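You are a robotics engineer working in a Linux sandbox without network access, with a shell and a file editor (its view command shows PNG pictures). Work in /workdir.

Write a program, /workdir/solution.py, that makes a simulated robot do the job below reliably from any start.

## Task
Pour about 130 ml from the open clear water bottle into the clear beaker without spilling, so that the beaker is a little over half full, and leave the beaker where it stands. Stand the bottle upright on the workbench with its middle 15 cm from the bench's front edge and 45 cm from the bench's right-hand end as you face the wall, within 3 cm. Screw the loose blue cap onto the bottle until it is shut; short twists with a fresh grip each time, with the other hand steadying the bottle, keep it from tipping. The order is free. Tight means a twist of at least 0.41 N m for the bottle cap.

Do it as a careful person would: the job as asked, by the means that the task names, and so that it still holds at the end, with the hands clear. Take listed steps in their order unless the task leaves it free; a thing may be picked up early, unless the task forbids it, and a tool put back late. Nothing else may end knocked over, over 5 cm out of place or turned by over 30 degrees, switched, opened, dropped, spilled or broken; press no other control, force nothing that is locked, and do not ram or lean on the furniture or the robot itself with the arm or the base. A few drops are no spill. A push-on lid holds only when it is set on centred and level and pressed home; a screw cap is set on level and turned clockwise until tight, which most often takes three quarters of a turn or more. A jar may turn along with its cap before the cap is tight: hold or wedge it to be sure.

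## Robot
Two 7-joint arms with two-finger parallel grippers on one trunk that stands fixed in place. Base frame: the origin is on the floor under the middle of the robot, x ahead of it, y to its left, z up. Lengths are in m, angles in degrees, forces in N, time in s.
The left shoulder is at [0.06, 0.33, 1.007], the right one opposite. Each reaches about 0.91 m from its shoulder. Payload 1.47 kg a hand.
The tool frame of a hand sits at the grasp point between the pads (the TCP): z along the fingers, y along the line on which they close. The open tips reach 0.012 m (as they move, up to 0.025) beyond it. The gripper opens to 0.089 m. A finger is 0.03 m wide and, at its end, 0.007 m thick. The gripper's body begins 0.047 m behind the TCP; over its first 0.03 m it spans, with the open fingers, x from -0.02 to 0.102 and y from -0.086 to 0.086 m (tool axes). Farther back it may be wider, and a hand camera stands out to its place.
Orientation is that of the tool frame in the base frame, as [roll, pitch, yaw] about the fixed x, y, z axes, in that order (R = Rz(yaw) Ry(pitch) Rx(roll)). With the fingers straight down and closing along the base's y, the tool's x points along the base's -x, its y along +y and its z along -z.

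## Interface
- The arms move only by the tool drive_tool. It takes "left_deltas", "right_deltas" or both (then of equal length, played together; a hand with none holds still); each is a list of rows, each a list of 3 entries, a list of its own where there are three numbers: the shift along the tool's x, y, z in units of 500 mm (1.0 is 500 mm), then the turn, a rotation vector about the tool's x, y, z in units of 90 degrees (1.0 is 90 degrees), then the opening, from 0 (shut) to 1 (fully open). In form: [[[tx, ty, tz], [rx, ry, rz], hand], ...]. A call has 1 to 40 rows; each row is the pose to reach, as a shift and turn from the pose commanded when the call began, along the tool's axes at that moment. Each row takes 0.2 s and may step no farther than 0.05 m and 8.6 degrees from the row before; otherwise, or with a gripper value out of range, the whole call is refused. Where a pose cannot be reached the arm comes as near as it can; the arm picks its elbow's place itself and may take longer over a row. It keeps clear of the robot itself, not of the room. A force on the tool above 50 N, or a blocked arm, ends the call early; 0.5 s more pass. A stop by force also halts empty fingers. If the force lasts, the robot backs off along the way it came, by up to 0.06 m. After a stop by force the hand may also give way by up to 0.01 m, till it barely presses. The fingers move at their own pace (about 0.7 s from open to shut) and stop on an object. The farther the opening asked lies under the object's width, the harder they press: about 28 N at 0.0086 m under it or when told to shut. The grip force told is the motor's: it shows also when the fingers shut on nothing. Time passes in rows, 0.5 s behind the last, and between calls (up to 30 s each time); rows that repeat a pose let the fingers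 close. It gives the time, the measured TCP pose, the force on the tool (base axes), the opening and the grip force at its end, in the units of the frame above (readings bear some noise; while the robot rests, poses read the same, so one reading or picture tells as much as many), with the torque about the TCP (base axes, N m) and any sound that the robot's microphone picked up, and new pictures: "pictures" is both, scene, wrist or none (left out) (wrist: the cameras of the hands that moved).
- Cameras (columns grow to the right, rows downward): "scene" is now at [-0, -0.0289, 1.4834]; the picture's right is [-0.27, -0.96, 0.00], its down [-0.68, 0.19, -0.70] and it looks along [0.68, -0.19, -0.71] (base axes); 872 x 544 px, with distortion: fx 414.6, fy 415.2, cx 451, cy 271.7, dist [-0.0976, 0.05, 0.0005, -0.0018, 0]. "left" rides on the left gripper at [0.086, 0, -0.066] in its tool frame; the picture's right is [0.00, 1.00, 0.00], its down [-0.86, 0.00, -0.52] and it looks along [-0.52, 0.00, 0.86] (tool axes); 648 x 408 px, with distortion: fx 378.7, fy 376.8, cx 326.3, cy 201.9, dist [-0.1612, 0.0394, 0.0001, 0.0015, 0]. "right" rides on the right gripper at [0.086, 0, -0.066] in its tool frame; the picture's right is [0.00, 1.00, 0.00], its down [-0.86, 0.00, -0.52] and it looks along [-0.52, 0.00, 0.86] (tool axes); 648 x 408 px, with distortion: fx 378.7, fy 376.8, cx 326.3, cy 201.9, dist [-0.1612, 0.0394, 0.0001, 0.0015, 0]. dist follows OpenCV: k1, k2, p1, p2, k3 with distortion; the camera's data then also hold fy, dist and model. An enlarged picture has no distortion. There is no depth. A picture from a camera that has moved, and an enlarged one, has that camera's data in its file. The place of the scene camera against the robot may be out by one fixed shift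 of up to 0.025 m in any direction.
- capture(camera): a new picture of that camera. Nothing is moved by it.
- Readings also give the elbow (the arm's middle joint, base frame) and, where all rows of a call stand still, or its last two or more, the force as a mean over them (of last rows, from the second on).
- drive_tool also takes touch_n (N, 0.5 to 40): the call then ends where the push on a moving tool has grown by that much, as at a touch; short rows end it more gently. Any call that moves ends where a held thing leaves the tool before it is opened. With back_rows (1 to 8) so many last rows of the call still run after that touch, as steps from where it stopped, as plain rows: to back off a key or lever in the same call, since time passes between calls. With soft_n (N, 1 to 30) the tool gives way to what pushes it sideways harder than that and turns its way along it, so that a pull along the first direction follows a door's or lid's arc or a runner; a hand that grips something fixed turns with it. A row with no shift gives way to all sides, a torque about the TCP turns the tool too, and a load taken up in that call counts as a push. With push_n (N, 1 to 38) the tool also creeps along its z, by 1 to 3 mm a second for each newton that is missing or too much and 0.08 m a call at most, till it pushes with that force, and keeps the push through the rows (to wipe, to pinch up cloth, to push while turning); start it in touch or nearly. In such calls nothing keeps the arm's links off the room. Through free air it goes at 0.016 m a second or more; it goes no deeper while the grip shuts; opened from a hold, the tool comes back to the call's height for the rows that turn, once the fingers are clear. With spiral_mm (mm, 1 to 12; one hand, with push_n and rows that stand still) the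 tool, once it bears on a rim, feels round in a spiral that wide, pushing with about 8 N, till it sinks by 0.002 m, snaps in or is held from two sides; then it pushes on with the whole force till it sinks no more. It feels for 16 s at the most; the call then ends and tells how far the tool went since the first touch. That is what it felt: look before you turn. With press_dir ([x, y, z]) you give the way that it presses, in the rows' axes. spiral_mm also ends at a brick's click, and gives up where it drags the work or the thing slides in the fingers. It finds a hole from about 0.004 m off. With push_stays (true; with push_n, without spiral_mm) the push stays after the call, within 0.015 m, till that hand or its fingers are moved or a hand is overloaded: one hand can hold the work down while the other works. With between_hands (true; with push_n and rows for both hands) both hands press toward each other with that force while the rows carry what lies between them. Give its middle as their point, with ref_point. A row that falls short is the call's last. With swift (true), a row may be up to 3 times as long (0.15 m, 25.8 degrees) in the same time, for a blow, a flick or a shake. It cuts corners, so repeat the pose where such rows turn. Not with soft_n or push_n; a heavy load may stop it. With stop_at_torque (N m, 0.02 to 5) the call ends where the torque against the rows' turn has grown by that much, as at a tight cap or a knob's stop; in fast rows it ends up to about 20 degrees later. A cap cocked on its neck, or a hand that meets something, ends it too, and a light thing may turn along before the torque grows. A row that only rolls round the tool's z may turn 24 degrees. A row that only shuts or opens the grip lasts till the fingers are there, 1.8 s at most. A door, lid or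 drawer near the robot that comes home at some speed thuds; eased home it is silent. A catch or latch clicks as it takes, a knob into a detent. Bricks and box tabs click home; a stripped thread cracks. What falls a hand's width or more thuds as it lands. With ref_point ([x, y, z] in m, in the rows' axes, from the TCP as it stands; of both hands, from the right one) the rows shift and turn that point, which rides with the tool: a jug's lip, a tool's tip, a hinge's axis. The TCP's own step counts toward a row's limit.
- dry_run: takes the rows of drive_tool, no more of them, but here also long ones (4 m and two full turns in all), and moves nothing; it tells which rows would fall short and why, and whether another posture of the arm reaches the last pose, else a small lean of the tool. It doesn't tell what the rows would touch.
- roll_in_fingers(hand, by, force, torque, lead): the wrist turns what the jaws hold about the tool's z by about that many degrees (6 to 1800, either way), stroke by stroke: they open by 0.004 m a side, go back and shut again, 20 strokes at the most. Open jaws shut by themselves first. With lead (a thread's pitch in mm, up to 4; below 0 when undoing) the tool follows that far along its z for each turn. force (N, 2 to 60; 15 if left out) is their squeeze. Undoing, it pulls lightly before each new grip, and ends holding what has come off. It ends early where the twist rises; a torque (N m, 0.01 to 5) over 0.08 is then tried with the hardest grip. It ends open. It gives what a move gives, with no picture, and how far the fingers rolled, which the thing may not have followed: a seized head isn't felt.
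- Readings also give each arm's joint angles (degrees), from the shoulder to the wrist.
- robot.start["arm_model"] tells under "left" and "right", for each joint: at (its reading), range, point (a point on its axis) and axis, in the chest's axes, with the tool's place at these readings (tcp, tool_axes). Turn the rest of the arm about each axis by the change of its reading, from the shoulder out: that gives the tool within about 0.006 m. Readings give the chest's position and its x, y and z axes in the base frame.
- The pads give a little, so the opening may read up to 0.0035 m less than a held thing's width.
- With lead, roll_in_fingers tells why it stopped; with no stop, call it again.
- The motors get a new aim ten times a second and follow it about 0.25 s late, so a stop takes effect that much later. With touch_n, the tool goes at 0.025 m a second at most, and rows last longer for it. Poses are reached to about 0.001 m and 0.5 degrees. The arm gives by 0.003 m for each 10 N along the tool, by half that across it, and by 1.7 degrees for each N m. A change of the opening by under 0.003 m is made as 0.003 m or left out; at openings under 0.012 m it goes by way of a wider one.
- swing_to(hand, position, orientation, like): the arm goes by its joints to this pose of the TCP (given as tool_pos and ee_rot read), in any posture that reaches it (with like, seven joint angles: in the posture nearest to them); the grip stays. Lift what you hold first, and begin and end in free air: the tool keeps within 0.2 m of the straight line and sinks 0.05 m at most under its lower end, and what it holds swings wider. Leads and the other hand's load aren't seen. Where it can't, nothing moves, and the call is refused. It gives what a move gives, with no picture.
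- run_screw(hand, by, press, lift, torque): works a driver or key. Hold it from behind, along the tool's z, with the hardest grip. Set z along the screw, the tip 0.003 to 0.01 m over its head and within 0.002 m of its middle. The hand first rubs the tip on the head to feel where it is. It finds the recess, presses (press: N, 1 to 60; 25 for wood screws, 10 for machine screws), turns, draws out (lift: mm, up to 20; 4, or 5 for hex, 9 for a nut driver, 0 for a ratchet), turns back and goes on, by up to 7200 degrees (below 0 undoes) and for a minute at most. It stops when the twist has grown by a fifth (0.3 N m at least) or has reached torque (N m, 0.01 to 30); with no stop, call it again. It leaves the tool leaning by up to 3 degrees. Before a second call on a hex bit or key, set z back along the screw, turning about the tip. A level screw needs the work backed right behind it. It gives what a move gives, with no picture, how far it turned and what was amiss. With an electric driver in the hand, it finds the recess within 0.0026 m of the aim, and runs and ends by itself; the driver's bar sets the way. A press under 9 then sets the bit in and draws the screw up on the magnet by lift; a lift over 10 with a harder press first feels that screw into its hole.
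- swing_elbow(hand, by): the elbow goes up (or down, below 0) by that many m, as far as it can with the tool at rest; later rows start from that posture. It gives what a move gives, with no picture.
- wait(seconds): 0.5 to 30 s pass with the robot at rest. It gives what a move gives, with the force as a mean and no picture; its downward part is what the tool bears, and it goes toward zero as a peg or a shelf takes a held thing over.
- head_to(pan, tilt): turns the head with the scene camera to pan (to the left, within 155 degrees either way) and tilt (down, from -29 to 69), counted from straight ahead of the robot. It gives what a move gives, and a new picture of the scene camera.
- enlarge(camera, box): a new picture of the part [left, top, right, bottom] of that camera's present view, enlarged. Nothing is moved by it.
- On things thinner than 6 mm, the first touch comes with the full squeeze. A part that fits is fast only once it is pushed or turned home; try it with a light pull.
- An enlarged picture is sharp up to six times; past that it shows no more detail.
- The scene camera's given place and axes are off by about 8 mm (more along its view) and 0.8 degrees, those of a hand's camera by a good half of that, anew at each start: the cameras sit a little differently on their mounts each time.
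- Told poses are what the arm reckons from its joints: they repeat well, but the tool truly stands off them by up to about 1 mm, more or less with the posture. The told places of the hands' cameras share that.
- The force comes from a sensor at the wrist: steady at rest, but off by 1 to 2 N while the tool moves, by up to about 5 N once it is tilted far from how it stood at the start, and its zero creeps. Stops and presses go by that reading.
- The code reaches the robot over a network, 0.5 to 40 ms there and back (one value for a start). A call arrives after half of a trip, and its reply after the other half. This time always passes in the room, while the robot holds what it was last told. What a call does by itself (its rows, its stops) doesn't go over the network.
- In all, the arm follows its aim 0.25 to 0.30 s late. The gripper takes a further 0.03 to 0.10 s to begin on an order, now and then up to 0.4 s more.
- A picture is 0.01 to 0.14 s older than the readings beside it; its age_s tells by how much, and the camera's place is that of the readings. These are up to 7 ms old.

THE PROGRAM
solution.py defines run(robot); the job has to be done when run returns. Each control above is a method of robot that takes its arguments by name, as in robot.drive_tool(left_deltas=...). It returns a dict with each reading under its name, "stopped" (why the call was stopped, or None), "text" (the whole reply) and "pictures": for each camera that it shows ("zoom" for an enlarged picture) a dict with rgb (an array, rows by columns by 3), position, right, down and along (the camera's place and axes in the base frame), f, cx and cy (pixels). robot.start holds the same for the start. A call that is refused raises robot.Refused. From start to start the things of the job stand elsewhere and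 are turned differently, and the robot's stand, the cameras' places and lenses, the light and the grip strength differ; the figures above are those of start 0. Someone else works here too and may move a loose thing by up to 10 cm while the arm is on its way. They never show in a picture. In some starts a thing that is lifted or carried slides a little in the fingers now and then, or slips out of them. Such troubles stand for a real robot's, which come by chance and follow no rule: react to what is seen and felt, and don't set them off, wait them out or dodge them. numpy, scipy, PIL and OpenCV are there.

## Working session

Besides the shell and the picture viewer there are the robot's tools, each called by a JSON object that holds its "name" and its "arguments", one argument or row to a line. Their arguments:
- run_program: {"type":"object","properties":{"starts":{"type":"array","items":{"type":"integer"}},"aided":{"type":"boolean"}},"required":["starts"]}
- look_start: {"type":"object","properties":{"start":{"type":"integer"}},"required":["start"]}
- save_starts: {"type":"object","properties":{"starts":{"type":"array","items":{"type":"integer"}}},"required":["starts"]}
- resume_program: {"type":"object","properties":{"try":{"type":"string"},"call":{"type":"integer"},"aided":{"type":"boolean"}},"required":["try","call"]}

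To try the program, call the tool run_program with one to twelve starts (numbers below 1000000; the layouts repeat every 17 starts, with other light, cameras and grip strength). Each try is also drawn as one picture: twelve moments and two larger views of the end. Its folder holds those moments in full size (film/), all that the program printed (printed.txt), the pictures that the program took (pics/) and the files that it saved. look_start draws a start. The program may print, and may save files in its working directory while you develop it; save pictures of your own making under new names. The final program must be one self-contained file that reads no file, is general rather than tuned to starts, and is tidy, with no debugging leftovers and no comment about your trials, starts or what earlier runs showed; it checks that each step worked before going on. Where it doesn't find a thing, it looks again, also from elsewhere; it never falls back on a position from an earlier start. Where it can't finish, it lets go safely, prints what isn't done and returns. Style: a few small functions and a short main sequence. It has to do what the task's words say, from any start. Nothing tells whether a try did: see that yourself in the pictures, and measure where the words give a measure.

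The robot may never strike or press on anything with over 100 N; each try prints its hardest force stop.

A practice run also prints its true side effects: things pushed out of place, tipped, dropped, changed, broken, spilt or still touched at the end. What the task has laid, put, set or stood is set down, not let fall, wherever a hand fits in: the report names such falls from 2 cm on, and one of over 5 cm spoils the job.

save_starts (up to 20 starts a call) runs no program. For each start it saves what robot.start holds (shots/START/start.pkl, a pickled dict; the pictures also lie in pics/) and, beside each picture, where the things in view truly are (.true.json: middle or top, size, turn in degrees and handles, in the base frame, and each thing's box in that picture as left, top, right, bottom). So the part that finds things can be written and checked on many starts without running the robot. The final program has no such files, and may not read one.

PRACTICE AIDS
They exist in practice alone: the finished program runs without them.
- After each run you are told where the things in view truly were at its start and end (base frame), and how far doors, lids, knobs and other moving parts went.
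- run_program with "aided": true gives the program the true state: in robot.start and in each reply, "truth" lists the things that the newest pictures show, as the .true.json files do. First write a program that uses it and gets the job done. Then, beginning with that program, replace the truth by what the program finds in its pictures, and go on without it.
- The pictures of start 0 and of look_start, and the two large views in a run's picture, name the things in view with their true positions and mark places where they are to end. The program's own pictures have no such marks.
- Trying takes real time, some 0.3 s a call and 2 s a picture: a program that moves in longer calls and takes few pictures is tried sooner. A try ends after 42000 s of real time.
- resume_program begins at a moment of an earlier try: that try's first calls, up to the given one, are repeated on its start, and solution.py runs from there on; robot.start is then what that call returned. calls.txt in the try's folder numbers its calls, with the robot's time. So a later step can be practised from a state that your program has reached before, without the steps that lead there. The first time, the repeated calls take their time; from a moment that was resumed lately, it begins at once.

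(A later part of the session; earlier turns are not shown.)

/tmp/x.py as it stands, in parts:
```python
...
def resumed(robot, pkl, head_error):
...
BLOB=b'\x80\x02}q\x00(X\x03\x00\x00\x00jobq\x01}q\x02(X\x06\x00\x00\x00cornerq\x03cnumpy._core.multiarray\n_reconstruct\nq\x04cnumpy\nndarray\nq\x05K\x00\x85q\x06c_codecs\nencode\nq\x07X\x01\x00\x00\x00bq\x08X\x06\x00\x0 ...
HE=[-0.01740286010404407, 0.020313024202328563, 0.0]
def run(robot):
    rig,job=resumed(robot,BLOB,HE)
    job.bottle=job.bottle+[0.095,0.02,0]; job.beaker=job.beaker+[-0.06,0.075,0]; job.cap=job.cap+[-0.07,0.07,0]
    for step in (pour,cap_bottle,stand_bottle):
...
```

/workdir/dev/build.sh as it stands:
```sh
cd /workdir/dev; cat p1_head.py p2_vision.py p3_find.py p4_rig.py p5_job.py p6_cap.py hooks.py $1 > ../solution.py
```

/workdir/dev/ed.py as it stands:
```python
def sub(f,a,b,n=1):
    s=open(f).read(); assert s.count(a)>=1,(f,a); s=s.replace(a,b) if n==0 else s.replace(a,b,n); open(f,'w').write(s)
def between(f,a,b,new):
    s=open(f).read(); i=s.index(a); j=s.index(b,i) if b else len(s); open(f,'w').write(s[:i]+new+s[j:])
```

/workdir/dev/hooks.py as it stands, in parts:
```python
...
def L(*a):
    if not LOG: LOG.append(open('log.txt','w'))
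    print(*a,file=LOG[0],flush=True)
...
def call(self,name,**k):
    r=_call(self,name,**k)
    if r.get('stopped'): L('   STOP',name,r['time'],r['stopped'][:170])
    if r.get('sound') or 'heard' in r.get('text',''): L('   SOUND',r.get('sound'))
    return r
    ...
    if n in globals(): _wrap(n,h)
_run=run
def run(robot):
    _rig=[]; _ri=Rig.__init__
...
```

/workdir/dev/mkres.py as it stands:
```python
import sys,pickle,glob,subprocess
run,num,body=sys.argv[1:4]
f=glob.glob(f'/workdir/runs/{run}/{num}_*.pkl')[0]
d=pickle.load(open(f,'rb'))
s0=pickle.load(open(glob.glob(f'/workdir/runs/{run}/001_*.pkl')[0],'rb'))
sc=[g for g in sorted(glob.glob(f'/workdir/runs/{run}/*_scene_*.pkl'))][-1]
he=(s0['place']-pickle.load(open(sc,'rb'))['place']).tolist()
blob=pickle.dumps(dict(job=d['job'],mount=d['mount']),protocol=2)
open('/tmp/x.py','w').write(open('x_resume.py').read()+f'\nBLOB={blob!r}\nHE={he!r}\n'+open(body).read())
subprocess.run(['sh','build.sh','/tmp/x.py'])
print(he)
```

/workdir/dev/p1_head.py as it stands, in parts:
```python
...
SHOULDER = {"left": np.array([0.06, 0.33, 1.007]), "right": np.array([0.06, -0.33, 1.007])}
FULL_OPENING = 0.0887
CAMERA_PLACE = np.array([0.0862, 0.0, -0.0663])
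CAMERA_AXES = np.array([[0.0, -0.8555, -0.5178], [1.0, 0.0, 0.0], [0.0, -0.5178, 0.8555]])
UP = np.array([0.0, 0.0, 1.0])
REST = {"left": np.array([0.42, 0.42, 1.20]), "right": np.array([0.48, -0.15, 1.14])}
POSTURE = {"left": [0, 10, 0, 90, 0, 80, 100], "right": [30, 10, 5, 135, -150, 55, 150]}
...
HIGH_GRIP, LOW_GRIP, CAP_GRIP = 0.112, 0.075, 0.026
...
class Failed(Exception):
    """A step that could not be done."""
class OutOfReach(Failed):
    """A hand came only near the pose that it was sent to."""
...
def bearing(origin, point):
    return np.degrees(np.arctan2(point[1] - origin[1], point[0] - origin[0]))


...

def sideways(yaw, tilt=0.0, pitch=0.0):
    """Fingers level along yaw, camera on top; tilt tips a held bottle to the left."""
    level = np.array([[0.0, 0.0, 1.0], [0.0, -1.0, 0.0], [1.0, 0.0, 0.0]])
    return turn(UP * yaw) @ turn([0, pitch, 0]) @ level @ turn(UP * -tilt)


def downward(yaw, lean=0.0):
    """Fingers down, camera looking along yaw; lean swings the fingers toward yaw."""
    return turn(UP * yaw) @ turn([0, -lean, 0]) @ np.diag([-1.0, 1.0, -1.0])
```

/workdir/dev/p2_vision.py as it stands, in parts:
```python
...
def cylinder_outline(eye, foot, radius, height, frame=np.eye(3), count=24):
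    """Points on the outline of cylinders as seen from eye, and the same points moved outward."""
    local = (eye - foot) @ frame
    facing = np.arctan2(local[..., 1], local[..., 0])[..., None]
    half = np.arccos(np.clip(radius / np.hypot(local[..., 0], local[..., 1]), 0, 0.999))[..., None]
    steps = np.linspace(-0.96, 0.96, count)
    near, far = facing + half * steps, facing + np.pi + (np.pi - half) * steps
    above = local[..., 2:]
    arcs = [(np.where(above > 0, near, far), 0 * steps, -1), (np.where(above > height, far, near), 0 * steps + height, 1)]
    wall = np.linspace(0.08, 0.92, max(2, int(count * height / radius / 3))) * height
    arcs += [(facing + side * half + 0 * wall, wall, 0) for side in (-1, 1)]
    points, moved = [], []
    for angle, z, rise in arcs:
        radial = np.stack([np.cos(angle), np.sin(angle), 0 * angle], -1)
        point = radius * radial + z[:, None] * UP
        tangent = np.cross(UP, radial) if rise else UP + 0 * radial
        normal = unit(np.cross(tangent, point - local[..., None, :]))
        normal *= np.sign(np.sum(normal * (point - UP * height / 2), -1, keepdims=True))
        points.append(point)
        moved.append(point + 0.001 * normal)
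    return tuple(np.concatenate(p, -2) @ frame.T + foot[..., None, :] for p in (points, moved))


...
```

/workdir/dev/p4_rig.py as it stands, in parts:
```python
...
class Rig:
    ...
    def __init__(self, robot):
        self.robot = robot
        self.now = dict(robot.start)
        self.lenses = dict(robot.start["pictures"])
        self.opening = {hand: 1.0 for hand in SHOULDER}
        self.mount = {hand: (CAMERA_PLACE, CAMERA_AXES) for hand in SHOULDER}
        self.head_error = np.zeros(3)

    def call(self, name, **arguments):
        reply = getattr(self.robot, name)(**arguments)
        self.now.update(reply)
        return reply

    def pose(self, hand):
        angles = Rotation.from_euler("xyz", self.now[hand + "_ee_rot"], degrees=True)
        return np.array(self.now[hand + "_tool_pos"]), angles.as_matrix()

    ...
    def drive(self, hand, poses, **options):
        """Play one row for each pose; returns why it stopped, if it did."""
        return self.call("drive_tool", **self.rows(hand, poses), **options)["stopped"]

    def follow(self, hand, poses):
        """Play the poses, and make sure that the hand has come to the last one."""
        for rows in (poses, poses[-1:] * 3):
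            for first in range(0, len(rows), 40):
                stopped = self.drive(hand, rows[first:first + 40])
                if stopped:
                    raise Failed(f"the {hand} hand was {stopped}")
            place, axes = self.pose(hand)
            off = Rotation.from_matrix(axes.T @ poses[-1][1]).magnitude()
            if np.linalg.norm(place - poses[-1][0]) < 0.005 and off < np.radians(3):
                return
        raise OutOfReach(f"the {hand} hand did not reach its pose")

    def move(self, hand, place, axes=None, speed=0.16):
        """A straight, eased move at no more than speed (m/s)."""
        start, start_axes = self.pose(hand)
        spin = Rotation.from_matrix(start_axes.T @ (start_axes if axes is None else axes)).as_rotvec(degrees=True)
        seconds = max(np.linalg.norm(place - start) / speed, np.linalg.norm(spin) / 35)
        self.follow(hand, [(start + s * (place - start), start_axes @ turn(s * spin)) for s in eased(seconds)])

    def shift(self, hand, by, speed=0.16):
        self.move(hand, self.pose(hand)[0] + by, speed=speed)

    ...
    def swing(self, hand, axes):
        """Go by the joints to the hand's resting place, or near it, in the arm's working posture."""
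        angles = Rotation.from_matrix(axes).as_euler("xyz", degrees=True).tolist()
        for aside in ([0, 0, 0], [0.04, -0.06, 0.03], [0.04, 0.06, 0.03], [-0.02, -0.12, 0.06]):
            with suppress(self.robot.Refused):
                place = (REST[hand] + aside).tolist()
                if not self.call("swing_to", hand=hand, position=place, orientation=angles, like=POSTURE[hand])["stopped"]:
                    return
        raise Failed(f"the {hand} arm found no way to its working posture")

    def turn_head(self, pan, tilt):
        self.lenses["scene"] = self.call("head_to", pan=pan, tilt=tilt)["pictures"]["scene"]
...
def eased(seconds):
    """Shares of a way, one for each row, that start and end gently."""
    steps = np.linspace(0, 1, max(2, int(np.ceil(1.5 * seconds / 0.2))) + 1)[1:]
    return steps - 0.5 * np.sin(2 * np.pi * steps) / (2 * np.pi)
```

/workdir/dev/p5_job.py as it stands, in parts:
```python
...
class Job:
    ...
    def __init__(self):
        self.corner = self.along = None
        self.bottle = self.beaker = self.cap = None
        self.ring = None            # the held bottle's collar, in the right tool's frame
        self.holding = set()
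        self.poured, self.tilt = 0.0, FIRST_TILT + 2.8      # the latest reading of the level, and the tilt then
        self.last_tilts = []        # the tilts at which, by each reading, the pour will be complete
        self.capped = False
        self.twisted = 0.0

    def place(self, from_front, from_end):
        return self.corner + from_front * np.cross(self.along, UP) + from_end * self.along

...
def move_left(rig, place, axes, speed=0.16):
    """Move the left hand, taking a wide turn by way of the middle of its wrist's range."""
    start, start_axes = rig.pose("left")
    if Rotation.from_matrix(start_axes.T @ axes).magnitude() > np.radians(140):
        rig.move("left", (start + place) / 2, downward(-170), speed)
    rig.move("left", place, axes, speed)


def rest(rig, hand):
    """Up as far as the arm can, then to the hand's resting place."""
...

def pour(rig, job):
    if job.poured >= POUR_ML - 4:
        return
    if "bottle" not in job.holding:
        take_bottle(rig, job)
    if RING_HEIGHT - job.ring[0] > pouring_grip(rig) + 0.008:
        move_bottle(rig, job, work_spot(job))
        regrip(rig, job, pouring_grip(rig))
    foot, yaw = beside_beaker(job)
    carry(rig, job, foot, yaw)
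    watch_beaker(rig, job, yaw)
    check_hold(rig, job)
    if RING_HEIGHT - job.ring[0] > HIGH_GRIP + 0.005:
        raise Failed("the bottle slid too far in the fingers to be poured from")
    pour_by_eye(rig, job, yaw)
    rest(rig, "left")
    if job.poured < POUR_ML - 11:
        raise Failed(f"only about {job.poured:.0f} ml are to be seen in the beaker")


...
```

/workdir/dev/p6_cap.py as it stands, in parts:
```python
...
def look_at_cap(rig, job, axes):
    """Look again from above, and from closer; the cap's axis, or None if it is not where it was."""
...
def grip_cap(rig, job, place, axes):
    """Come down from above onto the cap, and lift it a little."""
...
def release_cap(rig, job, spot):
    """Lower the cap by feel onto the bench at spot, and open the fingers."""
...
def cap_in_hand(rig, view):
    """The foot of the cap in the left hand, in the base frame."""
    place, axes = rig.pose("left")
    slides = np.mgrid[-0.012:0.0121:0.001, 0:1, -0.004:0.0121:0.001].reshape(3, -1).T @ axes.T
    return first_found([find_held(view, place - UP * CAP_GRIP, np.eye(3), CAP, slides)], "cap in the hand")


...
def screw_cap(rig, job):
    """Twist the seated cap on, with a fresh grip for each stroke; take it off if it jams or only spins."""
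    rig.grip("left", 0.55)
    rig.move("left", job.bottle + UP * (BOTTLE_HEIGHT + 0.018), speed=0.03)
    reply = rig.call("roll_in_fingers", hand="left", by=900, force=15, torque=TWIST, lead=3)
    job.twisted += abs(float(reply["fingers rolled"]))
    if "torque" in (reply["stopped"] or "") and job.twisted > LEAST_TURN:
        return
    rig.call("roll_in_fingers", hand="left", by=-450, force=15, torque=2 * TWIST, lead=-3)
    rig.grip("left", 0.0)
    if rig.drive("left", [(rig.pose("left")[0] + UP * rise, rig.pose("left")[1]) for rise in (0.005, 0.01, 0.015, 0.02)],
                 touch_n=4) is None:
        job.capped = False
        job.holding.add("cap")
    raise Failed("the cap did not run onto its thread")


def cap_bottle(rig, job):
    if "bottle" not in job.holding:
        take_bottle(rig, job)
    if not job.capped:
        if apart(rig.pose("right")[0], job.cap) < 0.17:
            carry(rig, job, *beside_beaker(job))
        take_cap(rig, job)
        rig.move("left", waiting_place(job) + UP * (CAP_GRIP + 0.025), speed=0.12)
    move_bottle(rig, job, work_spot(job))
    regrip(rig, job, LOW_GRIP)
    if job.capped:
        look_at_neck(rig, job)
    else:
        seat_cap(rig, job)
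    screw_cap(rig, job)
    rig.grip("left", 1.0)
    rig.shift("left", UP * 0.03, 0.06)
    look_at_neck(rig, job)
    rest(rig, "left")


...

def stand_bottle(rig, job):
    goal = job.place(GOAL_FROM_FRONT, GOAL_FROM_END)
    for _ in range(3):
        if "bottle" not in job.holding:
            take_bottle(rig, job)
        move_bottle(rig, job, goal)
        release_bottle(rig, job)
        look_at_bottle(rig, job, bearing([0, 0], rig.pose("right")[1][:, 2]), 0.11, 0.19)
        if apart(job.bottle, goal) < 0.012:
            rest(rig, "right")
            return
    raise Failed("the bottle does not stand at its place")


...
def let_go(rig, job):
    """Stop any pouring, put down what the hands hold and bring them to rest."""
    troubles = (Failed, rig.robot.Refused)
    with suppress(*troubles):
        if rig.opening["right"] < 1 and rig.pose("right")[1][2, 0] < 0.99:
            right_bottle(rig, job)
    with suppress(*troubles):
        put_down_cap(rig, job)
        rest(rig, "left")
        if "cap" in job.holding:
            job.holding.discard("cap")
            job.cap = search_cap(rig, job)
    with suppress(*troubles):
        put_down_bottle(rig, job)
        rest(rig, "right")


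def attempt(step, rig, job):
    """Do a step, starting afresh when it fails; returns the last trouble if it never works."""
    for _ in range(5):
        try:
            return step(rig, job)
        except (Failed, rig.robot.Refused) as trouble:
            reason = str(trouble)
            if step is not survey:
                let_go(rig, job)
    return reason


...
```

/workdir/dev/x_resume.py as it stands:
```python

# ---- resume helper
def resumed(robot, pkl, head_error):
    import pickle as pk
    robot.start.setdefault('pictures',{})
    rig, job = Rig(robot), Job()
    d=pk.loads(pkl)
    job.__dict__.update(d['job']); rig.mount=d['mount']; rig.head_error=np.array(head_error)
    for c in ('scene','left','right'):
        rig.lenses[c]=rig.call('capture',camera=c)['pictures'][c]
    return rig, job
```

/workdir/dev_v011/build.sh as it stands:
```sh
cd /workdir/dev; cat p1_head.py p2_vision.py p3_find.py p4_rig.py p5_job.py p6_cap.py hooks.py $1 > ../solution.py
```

```bash
cd /workdir/dev; python3 - <<'E'
from ed import *
sub('p4_rig.py','''        self.robot = robot
''','''        self.robot = robot
        self.troubles = (Failed, ValueError, robot.Refused)
''')
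sub('p6_cap.py','''    troubles = (Failed, rig.robot.Refused)
''','')
s=open('p6_cap.py').read().replace('suppress(*troubles)','suppress(*rig.troubles)').replace('except (Failed, rig.robot.Refused) as trouble','except rig.troubles as trouble')
open('p6_cap.py','w').write(s)
# logging from outside only
s=open('hooks.py').read()
s=s.replace("""    if r.get('sound') or""","""    if name=='roll_in_fingers': L('rolled',r.get('fingers rolled'),r.get('strokes'),r['stopped'])
    if k.get('spiral_mm'): L('spiral',[l for l in r['text'].split('\\n') if 'first touch' in l])
    if r.get('sound') or""")
s=s.replace("_run=run\n","""def _logged(n):
    f=globals()[n]
    def g(rig,job):
        try: return f(rig,job)
        except Exception as e: L('ATTEMPT FAILED',n,repr(e)); raise
    g.__name__=n; globals()[n]=g
for n in ('survey','pour','cap_bottle','stand_bottle'): _logged(n)
_rl=read_level
def read_level(rig,job,before):
    r=_rl(rig,job,before); L('pour tilt %.2f level'%np.degrees(np.arccos(np.clip(rig.pose('right')[1][2,0],-1,1))),r,'poured %.1f'%job.poured); return r
_run=run
""")
open('hooks.py','w').write(s)
E
cat sumlog.py; cd ../runs/012_start41; grep -n "find_cap\|take_cap" log.txt | cut -c1-150; ls | grep -n "look_at_cap"; awk '{print}' calls.txt | sed -n 85,104p
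```

```text
import sys,glob,re
for d in sorted(glob.glob(f'/workdir/runs/{sys.argv[1]}_*'),key=lambda s:int(s.split('start')[1])):
    t=open(d+'/log.txt').read().split('\n'); o=[]
    lv=[l.split()[4] for l in t if l.startswith('pour tilt')]
    ring=[re.search(r'\[(.*?)\]',l).group(1).split() for l in t if 'check_hold None' in l]
    ch=[];last=None
    for r,l in zip(ring,[l for l in t if 'check_hold None' in l]):
        v=(float(r[0]),float(r[2]))
        if last is None or abs(v[0]-last[0])+abs(v[1]-last[1])>2.5: ch.append('%.0f/%.0f@%s'%(*v,re.search(r'tilt (\d+)',l).group(1)))
        last=v
    fin=[l.split()[2:6] for l in t if ' read_beaker ' in l][-1:]
    print('==',d.split('/')[-1],'lv',' '.join(x.replace('None','-').split('.')[0] for x in lv),'fin',fin,'ring',ch)
    for l in t:
        if l.startswith('ATTEMPT'): print('   ',l[15:130])
        if l.startswith(('hold','spiral [','rolled ')) and 'left t' not in l: print('   ',re.sub(r' +',' ',l.replace('the left tool went since the first touch','').replace('the twist at the wrist rose to the torque asked for','TQ'))[:110])
    print('   ',[l for l in t if l.startswith('goal')],open(d+'/printed.txt').read()[-150:].strip())
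6:#4 find_cap None  
7:#5 find_cap [760.1 288.1 834.1]  
80:#49 find_cap [742.  278.4 847. ]  
81:#50 find_cap [740.3 278.6 847.1]  
82:#51 find_cap [740.1 278.4 847.1]  
83:#51 take_cap None   t100.0 [740.  279.  906.4] q[0, 49, 9, 55, -7, 76, 108] g0.0336
49:049_left_look_at_cap.pkl
50:050_left_look_at_cap.pkl
51:051_left_look_at_cap.pkl
85 81.1 s drive_tool
86 81.1 s enlarge
87 86.5 s drive_tool
88 86.5 s dry_run
89 90.9 s drive_tool
90 90.9 s capture
91 91.0 s dry_run
92 93.7 s drive_tool
93 93.8 s capture
94 95.5 s drive_tool
95 95.5 s capture
96 97.3 s drive_tool
97 98.7 s drive_tool
98 100.0 s drive_tool
99 102.4 s drive_tool
100 102.4 s dry_run
101 103.3 s drive_tool
102 109.5 s drive_tool
103 111.5 s drive_tool
104 117.3 s drive_tool
```

```bash
cd /workdir/dev; cat > x_far.py <<'E'
def run(robot):
    rig,job=resumed(robot,BLOB,HE)
    job.holding={'bottle'}; rig.opening['right']=0.0
    job.cap=np.array([.740,.2786,.85]); was=job.cap.copy()
    for far in (np.array([.835,.26,.85]),):
        axes=downward(bearing(SHOULDER['left'],far)-30,22)
        look_at_cap(rig,job,axes)
        grip_cap(rig,job,job.cap+UP*.01-axes[:,2]*(CAP_GRIP-.008),axes)
        rig.shift('left',far-job.cap,.08); release_cap(rig,job,far); rest(rig,'left')
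    job.cap=was
    L('---- placed far')
    for step in (cap_bottle,stand_bottle):
        r=attempt(step,rig,job); L('RESULT',step.__name__,r); print(step.__name__,r)
        if r: break
E
python3 mkres.py 012_start41 049 x_far.py
```

```text
[-0.005416287880442915, 0.008780139909106201, 0.0]
```

{"name": "resume_program", "arguments": {
  "try": "012_start41",
  "call": 87
}}

```text
start 41: the program crashed; ended at 108 s after 18 calls; force stops 0; side effects: water bottle is still touched; picture: runs/017_start41/film.png
truly, at the start (base frame, m): water bottle middle [0.769, 0.007, 0.944], turned 25.0 degrees; beaker middle [0.7, -0.11, 0.893], turned 121.0 degrees; workbench middle [1.0, 0.7, 0.425], turned -90.0 degrees
truly, at the end (base frame, m): water bottle middle [0.666, -0.236, 1.087], turned 28.0 degrees; beaker middle [0.7, -0.11, 0.893], turned 121.0 degrees; workbench middle [1.0, 0.7, 0.425], turned -90.0 degrees; bottle cap middle [0.833, 0.261, 0.858], turned -90.0 degrees; soldering iron middle [1.029, 0.225, 0.891], turned 0.0 degrees; brass tip cleaner middle [0.96, 0.14, 0.863], turned -90.0 degrees; header board middle [1.03, 0.355, 0.858], turned -90.0 degrees; solder wire middle [0.938, 0.048, 0.876]; iron cord middle [0.952, 0.068, 0.857]; iron rest middle [1.057, 0.225, 0.876], turned -90.0 degrees; solder spool middle [0.97, 0.045, 0.888], turned to -0.0 degrees (shut 0.0, open 360.0); solder reel stand middle [0.97, 0.045, 0.874], turned -90.0 degrees; servo tester dial middle [1.056, 0.498, 0.884], turned to 0.0 degrees (shut -90.0, open 90.0); servo tester middle [1.055, 0.5, 0.868], turned -90.0 degrees; station switch middle [1.136, 0.122, 0.88], turned to -12.0 degrees (shut -12.0, open 12.0); black fan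 switch middle [1.166, 0.333, 0.87], turned to -12.0 degrees (shut -12.0, open 12.0)
truly, parts that move: solder spool turns from 0 (shut) to 360 (open) degrees: -0 at the start, -0 to -0 on the way, -0 at the end; temperature dial turns from -100 (shut) to 100 (open) degrees: 0 at the start, 0 to 0 on the way, 0 at the end; servo tester switch turns from -12 (shut) to 12 (open) degrees: -12 at the start, -12 to -12 on the way, -12 at the end; servo tester dial turns from -90 (shut) to 90 (open) degrees: 0 at the start, 0 to 0 on the way, 0 at the end; station switch turns from -12 (shut) to 12 (open) degrees: -12 at the start, -12 to -12 on the way, -12 at the end; black fan switch turns from -12 (shut) to 12 (open) degrees: -12 at the start, -12 to -12 on the way, -12 at the end
Traceback (most recent call last):
  File "solution.py", line 1243, in run
    rig.shift('left',far-job.cap,.08); release_cap(rig,job,far); rest(rig,'left')
                                                                 ~~~~^^^^^^^^^^^^
  File "solution.py", line 601, in rest
    rig.shift(hand, UP * rise)
    ~~~~~~~~~^^^^^^^^^^^^^^^^^
  File "solution.py", line 494, in shift
    self.move(hand, self.pose(hand)[0] + by, speed=speed)
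    ~~~~~~~~~^^^^^^^^^^^^^^^^^^^^^^^^^^^^^^^^^^^^^^^^^^^^
  File "solution.py", line 491, in move
    self.follow(hand, [(start + s * (place - start), start_axes @ turn(s * spin)) for s in eased(seconds)])
    ~~~~~~~~~~~^^^^^^^^^^^^^^^^^^^^^^^^^^^^^^^^^^^^^^^^^^^^^^^^^^^^^^^^^^^^^^^^^^^^^^^^^^^^^^^^^^^^^^^^^^^^
  File "solution.py", line 477, in follow
    stopped = self.drive(hand, rows[first:first + 40])
  File "solution.py", line 471, in drive
    return self.call("drive_tool", **self.rows(hand, poses), **options)["stopped"]
           ~~~~~~~~~^^^^^^^^^^^^^^^^^^^^^^^^^^^^^^^^^^^^^^^^^^^^^^^^^^^
  File "solution.py", line 1172, in call
    r=_call(self,name,**k)
  File "solution.py", line 449, in call
    reply = getattr(self.robot, name)(**arguments)
Refused: row 1 steps farther than a row can; nothing moved
```

```bash
cd /workdir/dev; cat ../runs/017_start41/log.txt | cut -c1-170; tail -5 ../runs/017_start41/calls.txt; cat > x_short.py <<'E'
def run(robot):
    rig,job=resumed(robot,BLOB,HE)
    def t(tag): print(tag,rig.pose('left')[0],rig.now['left_ee_rot'],rig.now['stopped'],'|',rig.now['text'][:420].replace('\n',' / '))
    t('start')
    p,a=rig.pose('left')
    rig.drive('left',[(p+UP*s*.2,a) for s in eased(1.3)]); t('rise')
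    rig.drive('left',[rig.pose('left')]*3); t('hold')
    rig.drive('left',[(rig.pose('left')[0]+[-.02,0,0],rig.pose('left')[1])]*3); t('back 2cm')
E
python3 mkres.py 012_start41 049 x_short.py
```

```text
#1 find_cap ([742.6 278.4 846.7] [   0.    0. 1000.])  
#2 find_cap ([742.2 278.8 848.2] [   0.    0. 1000.])  
#2 grip_cap None   t97.8 [737.  282.9 901.9] q[-7, 32, 10, 91, 12, 39, 138] g0.0332
   STOP drive_tool 102.6 stopped in row 9 (left hand): the force on the tool changed by as much as was asked; the commanded pose now lies on the row's line, as far along 
   STOP drive_tool 103.6 stopped in row 3 (left hand): the force on the tool changed by as much as was asked; the commanded pose now lies on the row's line, as far along 
#2 release_cap None   t106.3 [828.2 264.  903.4] q[-1, 55, 6, 52, 9, 55, 143] g0.0624
100 102.6 s drive_tool
101 103.6 s drive_tool
102 105.0 s drive_tool
103 106.3 s drive_tool
104 107.9 s drive_tool
[-0.005416287880442915, 0.008780139909106201, 0.0]
```

{"name": "resume_program", "arguments": {
  "try": "017_start41",
  "call": 103
}}

```text
start 41: the program ran to its end; ended at 110 s after 6 calls; force stops 0; side effects: water bottle is still touched; picture: runs/018_start41/film.png
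truly, at the start (base frame, m): water bottle middle [0.769, 0.007, 0.944], turned 25.0 degrees; beaker middle [0.7, -0.11, 0.893], turned 121.0 degrees; workbench middle [1.0, 0.7, 0.425], turned -90.0 degrees
truly, at the end (base frame, m): water bottle middle [0.665, -0.236, 1.087], turned 28.0 degrees; beaker middle [0.7, -0.11, 0.893], turned 121.0 degrees; workbench middle [1.0, 0.7, 0.425], turned -90.0 degrees; bottle cap middle [0.833, 0.261, 0.858], turned -90.0 degrees; soldering iron middle [1.029, 0.225, 0.891], turned 0.0 degrees; brass tip cleaner middle [0.96, 0.14, 0.863], turned -90.0 degrees; header board middle [1.03, 0.355, 0.858], turned -90.0 degrees; solder wire middle [0.938, 0.048, 0.876]; iron cord middle [0.952, 0.068, 0.857]; iron rest middle [1.057, 0.225, 0.876], turned -90.0 degrees; solder spool middle [0.97, 0.045, 0.888], turned to -0.0 degrees (shut 0.0, open 360.0); solder reel stand middle [0.97, 0.045, 0.874], turned -90.0 degrees; servo tester dial middle [1.056, 0.498, 0.884], turned to 0.0 degrees (shut -90.0, open 90.0); servo tester middle [1.055, 0.5, 0.868], turned -90.0 degrees; station switch middle [1.136, 0.122, 0.88], turned to -12.0 degrees (shut -12.0, open 12.0); servo lead middle [0.961, 0.583, 0.856]
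truly, parts that move: solder spool turns from 0 (shut) to 360 (open) degrees: -0 at the start, -0 to -0 on the way, -0 at the end; temperature dial turns from -100 (shut) to 100 (open) degrees: 0 at the start, 0 to 0 on the way, 0 at the end; servo tester switch turns from -12 (shut) to 12 (open) degrees: -12 at the start, -12 to -12 on the way, -12 at the end; servo tester dial turns from -90 (shut) to 90 (open) degrees: 0 at the start, 0 to 0 on the way, 0 at the end; station switch turns from -12 (shut) to 12 (open) degrees: -12 at the start, -12 to -12 on the way, -12 at the end; black fan switch turns from -12 (shut) to 12 (open) degrees: -12 at the start, -12 to -12 on the way, -12 at the end
start [0.8285 0.264  0.9036] [-180.0, 22.3, 144.9] None | taken
rise [0.8284 0.264  0.9942] [-180.0, 22.2, 144.9] None | time: 108.0 / left_tool_pos: [0.8284, 0.264, 0.9942] / left_ee_rot: [-180.0, 22.2, 144.9] / left_ft_force: [0.2, -0.2, -0.8] / left_wrist_torque: [0.0, -0.02, -0.01] / left_grip_width: 0.0888 / left_grip_force: 0.0 / left_joint angles: [0.3, 63.5, 5.4, 21.4, 7.3, 76.5, 146.2] / left_elbow: [0.3449, 0.324, 1.0909] / left hand out of reach, approached as far as the arm can: row 5 (row 5: the arm is stretched; short by 0.009 m and 0.0 de
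hold [0.8283 0.2642 0.9943] [180.0, 22.3, 144.9] None | time: 109.2 / left_tool_pos: [0.8283, 0.2642, 0.9943] / left_ee_rot: [180.0, 22.3, 144.9] / left_ft_force: [0.1, -0.2, -0.8] / left_mean force: [0.15, -0.16, -0.76] / left_wrist_torque: [0.01, -0.03, 0.0] / left_grip_width: 0.0888 / left_grip_force: 0.1 / left_joint angles: [0.2, 63.4, 5.4, 21.6, 7.4, 76.4, 146.2] / left_elbow: [0.345, 0.3241, 1.092] / right_tool_pos: [0.6673, -0.2366, 1.0899] / right_ee_rot: [60.1, -90.0, 105.2] / right_ft
back 2cm [0.8081 0.264  0.9945] [180.0, 22.3, 144.9] None | time: 110.5 / left_tool_pos: [0.8081, 0.264, 0.9945] / left_ee_rot: [180.0, 22.3, 144.9] / left_ft_force: [-0.1, -0.1, -0.3] / left_mean force: [-0.26, -0.28, -0.51] / left_wrist_torque: [0.01, -0.04, 0.01] / left_grip_width: 0.0888 / left_grip_force: 0.1 / left_joint angles: [-3.8, 47.1, 11.1, 51.2, 4.1, 63.4, 146.1] / left_elbow: [0.3101, 0.3359, 1.1689] / right_tool_pos: [0.6672, -0.2367, 1.0899] / right_ee_rot: [-120.3, -90.0, -74.5] /
```

```bash
cd /workdir/dev; python3 - <<'E'
from ed import *
s=open('p4_rig.py').read()
a=s.index('    def follow(self'); b=s.index('    def move(self')
s=s[:a]+'''    def is_near(self, hand, pose, distance, angle):
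        place, axes = self.pose(hand)
        return np.linalg.norm(place - pose[0]) < distance and angle_between(axes, pose[1]) < angle

    def follow(self, hand, poses):
        """Play the poses, and make sure that the hand comes along."""
        for first in range(0, len(poses), 40):
            rows = poses[first:first + 40]
            stopped = self.drive(hand, rows)
            if not (stopped or self.is_near(hand, rows[-1], 0.005, 3)) and self.is_near(hand, rows[-1], 0.04, 7):
                stopped = self.drive(hand, rows[-1:] * 3)
            if stopped:
                raise Failed(f"the {hand} hand was {stopped}")
            if not self.is_near(hand, rows[-1], 0.005, 3):
                raise OutOfReach(f"the {hand} hand did not reach its pose")

'''+s[b:]
open('p4_rig.py','w').write(s)
sub('p1_head.py','''def sideways(''','''def angle_between(axes, others):
    return np.degrees(Rotation.from_matrix(axes.T @ others).magnitude())


def sideways(''')
sub('p5_job.py','''    if Rotation.from_matrix(start_axes.T @ axes).magnitude() > np.radians(140):''','''    if angle_between(start_axes, axes) > 140:''')
E
cat > x_far2.py <<'E'
def run(robot):
    rig,job=resumed(robot,BLOB,HE)
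    job.holding={'bottle'}; rig.opening['right']=0.0
    job.cap=np.array([.740,.2786,.85])
    rest(rig,'left')
    for step in (cap_bottle,stand_bottle):
        r=attempt(step,rig,job); L('RESULT',step.__name__,r); print(step.__name__,r)
        if r: break
E
python3 mkres.py 012_start41 049 x_far2.py
```

```text
[-0.005416287880442915, 0.008780139909106201, 0.0]
```

{"name": "resume_program", "arguments": {
  "try": "017_start41",
  "call": 103
}}

```text
start 41: the program ran to its end; ended at 245 s after 67 calls; force stops 0; side effects: none; picture: runs/019_start41/film.png
truly, at the start (base frame, m): water bottle middle [0.769, 0.007, 0.944], turned 25.0 degrees; beaker middle [0.7, -0.11, 0.893], turned 121.0 degrees; workbench middle [1.0, 0.7, 0.425], turned -90.0 degrees
truly, at the end (base frame, m): water bottle middle [0.752, 0.165, 0.944], turned 55.0 degrees; beaker middle [0.7, -0.11, 0.893], turned 121.0 degrees; workbench middle [1.0, 0.7, 0.425], turned -90.0 degrees; bottle cap middle [0.752, 0.165, 1.034], turned -40.0 degrees
truly, parts that move: solder spool turns from 0 (shut) to 360 (open) degrees: -0 at the start, -0 to -0 on the way, -0 at the end; station switch turns from -12 (shut) to 12 (open) degrees: -12 at the start, -12 to -12 on the way, -12 at the end; black fan switch turns from -12 (shut) to 12 (open) degrees: -12 at the start, -12 to -12 on the way, -12 at the end; temperature dial turns from -100 (shut) to 100 (open) degrees: 0 at the start, 0 to 0 on the way, 0 at the end; black fan rotor turns from 0 (shut) to 360 (open) degrees: -0 at the start, -0 to -0 on the way, -0 at the end
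cap_bottle None
stand_bottle None
```

```bash
cd /workdir/dev; cat ../runs/019_start41/log.txt | grep -v "STOP" | cut -c1-150; cat ed.py; python3 - <<'E'
import ast,re,glob,collections
src=''.join(open(f).read() for f in sorted(glob.glob('p[0-9]_*.py')))
t=ast.parse(src)
names=[n.name for n in ast.walk(t) if isinstance(n,(ast.FunctionDef,ast.ClassDef))]
for n in t.body:
    if isinstance(n,ast.Assign):
        names+=[x.id for x in ast.walk(n.targets[0]) if isinstance(x,ast.Name)]
    if isinstance(n,(ast.Import,ast.ImportFrom)): names+=[a.asname or a.name for a in n.names]
print('unused',[n for n in names if len(re.findall(r'\b'+n+r'\b',src))<2])
print('long lines',[(i+1,len(l)) for i,l in enumerate(src.split('\n')) if len(l)>120])
print('no doc',[n.name for n in ast.walk(t) if isinstance(n,ast.FunctionDef) and not ast.get_docstring(n) and n.end_lineno-n.lineno>5])
print(sorted([(n.end_lineno-n.lineno+1,n.name) for n in ast.walk(t) if isinstance(n,ast.FunctionDef)])[-8:])
E
```

```text
#1 find_cap ([834.9 259.  847.2] [   0.    0. 1000.])  
#2 find_cap ([835.7 259.4 847.3] [   0.    0. 1000.])  
#3 find_cap ([835.1 259.4 848.4] [   0.    0. 1000.])  
#3 grip_cap None   t127.3 [829.2 263.4 901.7] q[-2, 56, 8, 51, 7, 56, 144] g0.0332
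#3 release_cap None   t137.1 [644.9 455.1 903.6] q[-28, 20, 12, 108, 20, 41, 114] g0.0624
#4 find_cap ([649.3 452.5 847.3] [   0.    0. 1000.])  
#5 find_cap ([649.3 452.1 847.7] [   0.    0. 1000.])  
#5 grip_cap None   t147.0 [649.2 451.9 900.6] q[-22, 29, 13, 89, -7, 62, 92] g0.0336
#5 take_cap None   t147.0 [649.2 451.9 900.6] q[-22, 29, 13, 89, -7, 62, 92] g0.0336
#5 carry None   t155.1 [ 650.7  201.5 1088.8] q[34, 35, 18, 83, -131, 45, 128] g0.0612
#5 set_down None   t164.0 [651.3 201.9 946.6] q[37, 47, 17, 86, -142, 55, 142] g0.0612
#5 regrip None   t167.9 [650.4 201.2 925.3] q[37, 49, 17, 85, -143, 57, 143] g0.0612
#6 find_bottle [648.6 199.6 847.3]  
#6 cap_in_hand [ 650.2  200.2 1074.9]   t177.2 [ 650.7  201.3 1103.4] q[2, 33, 20, 50, -11, 98, 77] g0.0336
spiral ['the left tool went since the first touch: [-0.0009, -0.0023, -0.0095]']
#6 seat_cap None   t187.6 [ 648.5  198.7 1053.7] q[-3, 29, 24, 66, -11, 87, 79] g0.0336
rolled 252.0 4 the twist at the wrist rose to the torque asked for
#6 screw_cap None   t215.4 [ 649.7  200.1 1053.9] q[-5, 29, 27, 66, -13, 87, -10] g0.0504
#7 find_bottle [648.4 199.4 847.3]  
RESULT cap_bottle None
#7 carry None   t230.1 [752.  163.8 965. ] q[32, 57, 16, 65, -138, 47, 134] g0.0608
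#7 set_down None   t234.8 [752.1 164.6 925.1] q[33, 61, 15, 64, -140, 49, 137] g0.0608
#8 find_bottle [753.  164.6 850.6]  
#8 find_beaker None  
RESULT stand_bottle None
def sub(f,a,b,n=1):
    s=open(f).read(); assert s.count(a)>=1,(f,a); s=s.replace(a,b) if n==0 else s.replace(a,b,n); open(f,'w').write(s)
def between(f,a,b,new):
    s=open(f).read(); i=s.index(a); j=s.index(b,i) if b else len(s); open(f,'w').write(s[:i]+new+s[j:])
unused ['FULL_OPENING']
long lines [(165, 122), (525, 123), (1045, 121)]
no doc ['pour', 'cap_bottle', 'stand_bottle', 'run', '__init__', 'project', '__init__', '__init__', 'findings']
[(19, 'cap_bottle'), (19, 'pour_by_eye'), (19, 'read_beaker'), (20, 'take_cap'), (21, 'cylinder_outline'), (26, 'survey'), (28, 'find_corner'), (30, 'fit_outline')]
```

```bash
cd /workdir/dev; python3 - <<'E'
from ed import *
sub('p1_head.py','FULL_OPENING = 0.0887\n','')
sub('p2_vision.py','''    arcs = [(np.where(above > 0, near, far), 0 * steps, -1), (np.where(above > height, far, near), 0 * steps + height, 1)]
''','''    arcs = [(np.where(above > 0, near, far), 0 * steps, -1),
            (np.where(above > height, far, near), 0 * steps + height, 1)]
''')
sub('p4_rig.py','''            with suppress(self.robot.Refused):
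                place = (REST[hand] + aside).tolist()
                if not self.call("swing_to", hand=hand, position=place, orientation=angles, like=POSTURE[hand])["stopped"]:
                    return
''','''            place = (REST[hand] + aside).tolist()
            with suppress(self.robot.Refused):
                reply = self.call("swing_to", hand=hand, position=place, orientation=angles, like=POSTURE[hand])
                if not reply["stopped"]:
                    return
''')
sub('p6_cap.py','''    if rig.drive("left", [(rig.pose("left")[0] + UP * rise, rig.pose("left")[1]) for rise in (0.005, 0.01, 0.015, 0.02)],
                 touch_n=4) is None:
''','''    place, axes = rig.pose("left")
    if not rig.drive("left", [(place + UP * rise, axes) for rise in (0.005, 0.01, 0.015, 0.02)], touch_n=4):
''')
sub('p5_job.py','''def pour(rig, job):
''','''def pour(rig, job):
    """Take the bottle to the beaker and pour; the bottle stays in the hand."""
''')
sub('p6_cap.py','''def cap_bottle(rig, job):
''','''def cap_bottle(rig, job):
    """Hold the bottle on the bench with the right hand, and screw the cap on with the left."""
''')
sub('p6_cap.py','''def stand_bottle(rig, job):
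''','''def stand_bottle(rig, job):
    """Set the bottle down at its place, and see that it stands there."""
''')
sub('p5_job.py','''        self.capped = False
        self.twisted = 0.0

    def place(self, from_front, from_end):
''','''        self.capped = False         # whether the cap is on the neck, tight or not
        self.twisted = 0.0          # how far it has been turned there

    def place(self, from_front, from_end):
        """A point on the bench top, measured from its front edge and its right-hand end."""
''')
import re,glob
for f in sorted(glob.glob('p[0-9]_*.py')):
    s=open(f).read().strip('\n')+'\n'
    open(f,'w').write(s if f.startswith('p1') else '\n\n'+s)
E
sh build.sh; cat p[0-9]_*.py > /tmp/final.py; python3 -c "import ast;ast.parse(open('/workdir/solution.py').read())"; awk 'length>120' /tmp/final.py; wc -l /tmp/final.py
```

```text
1159 /tmp/final.py
```

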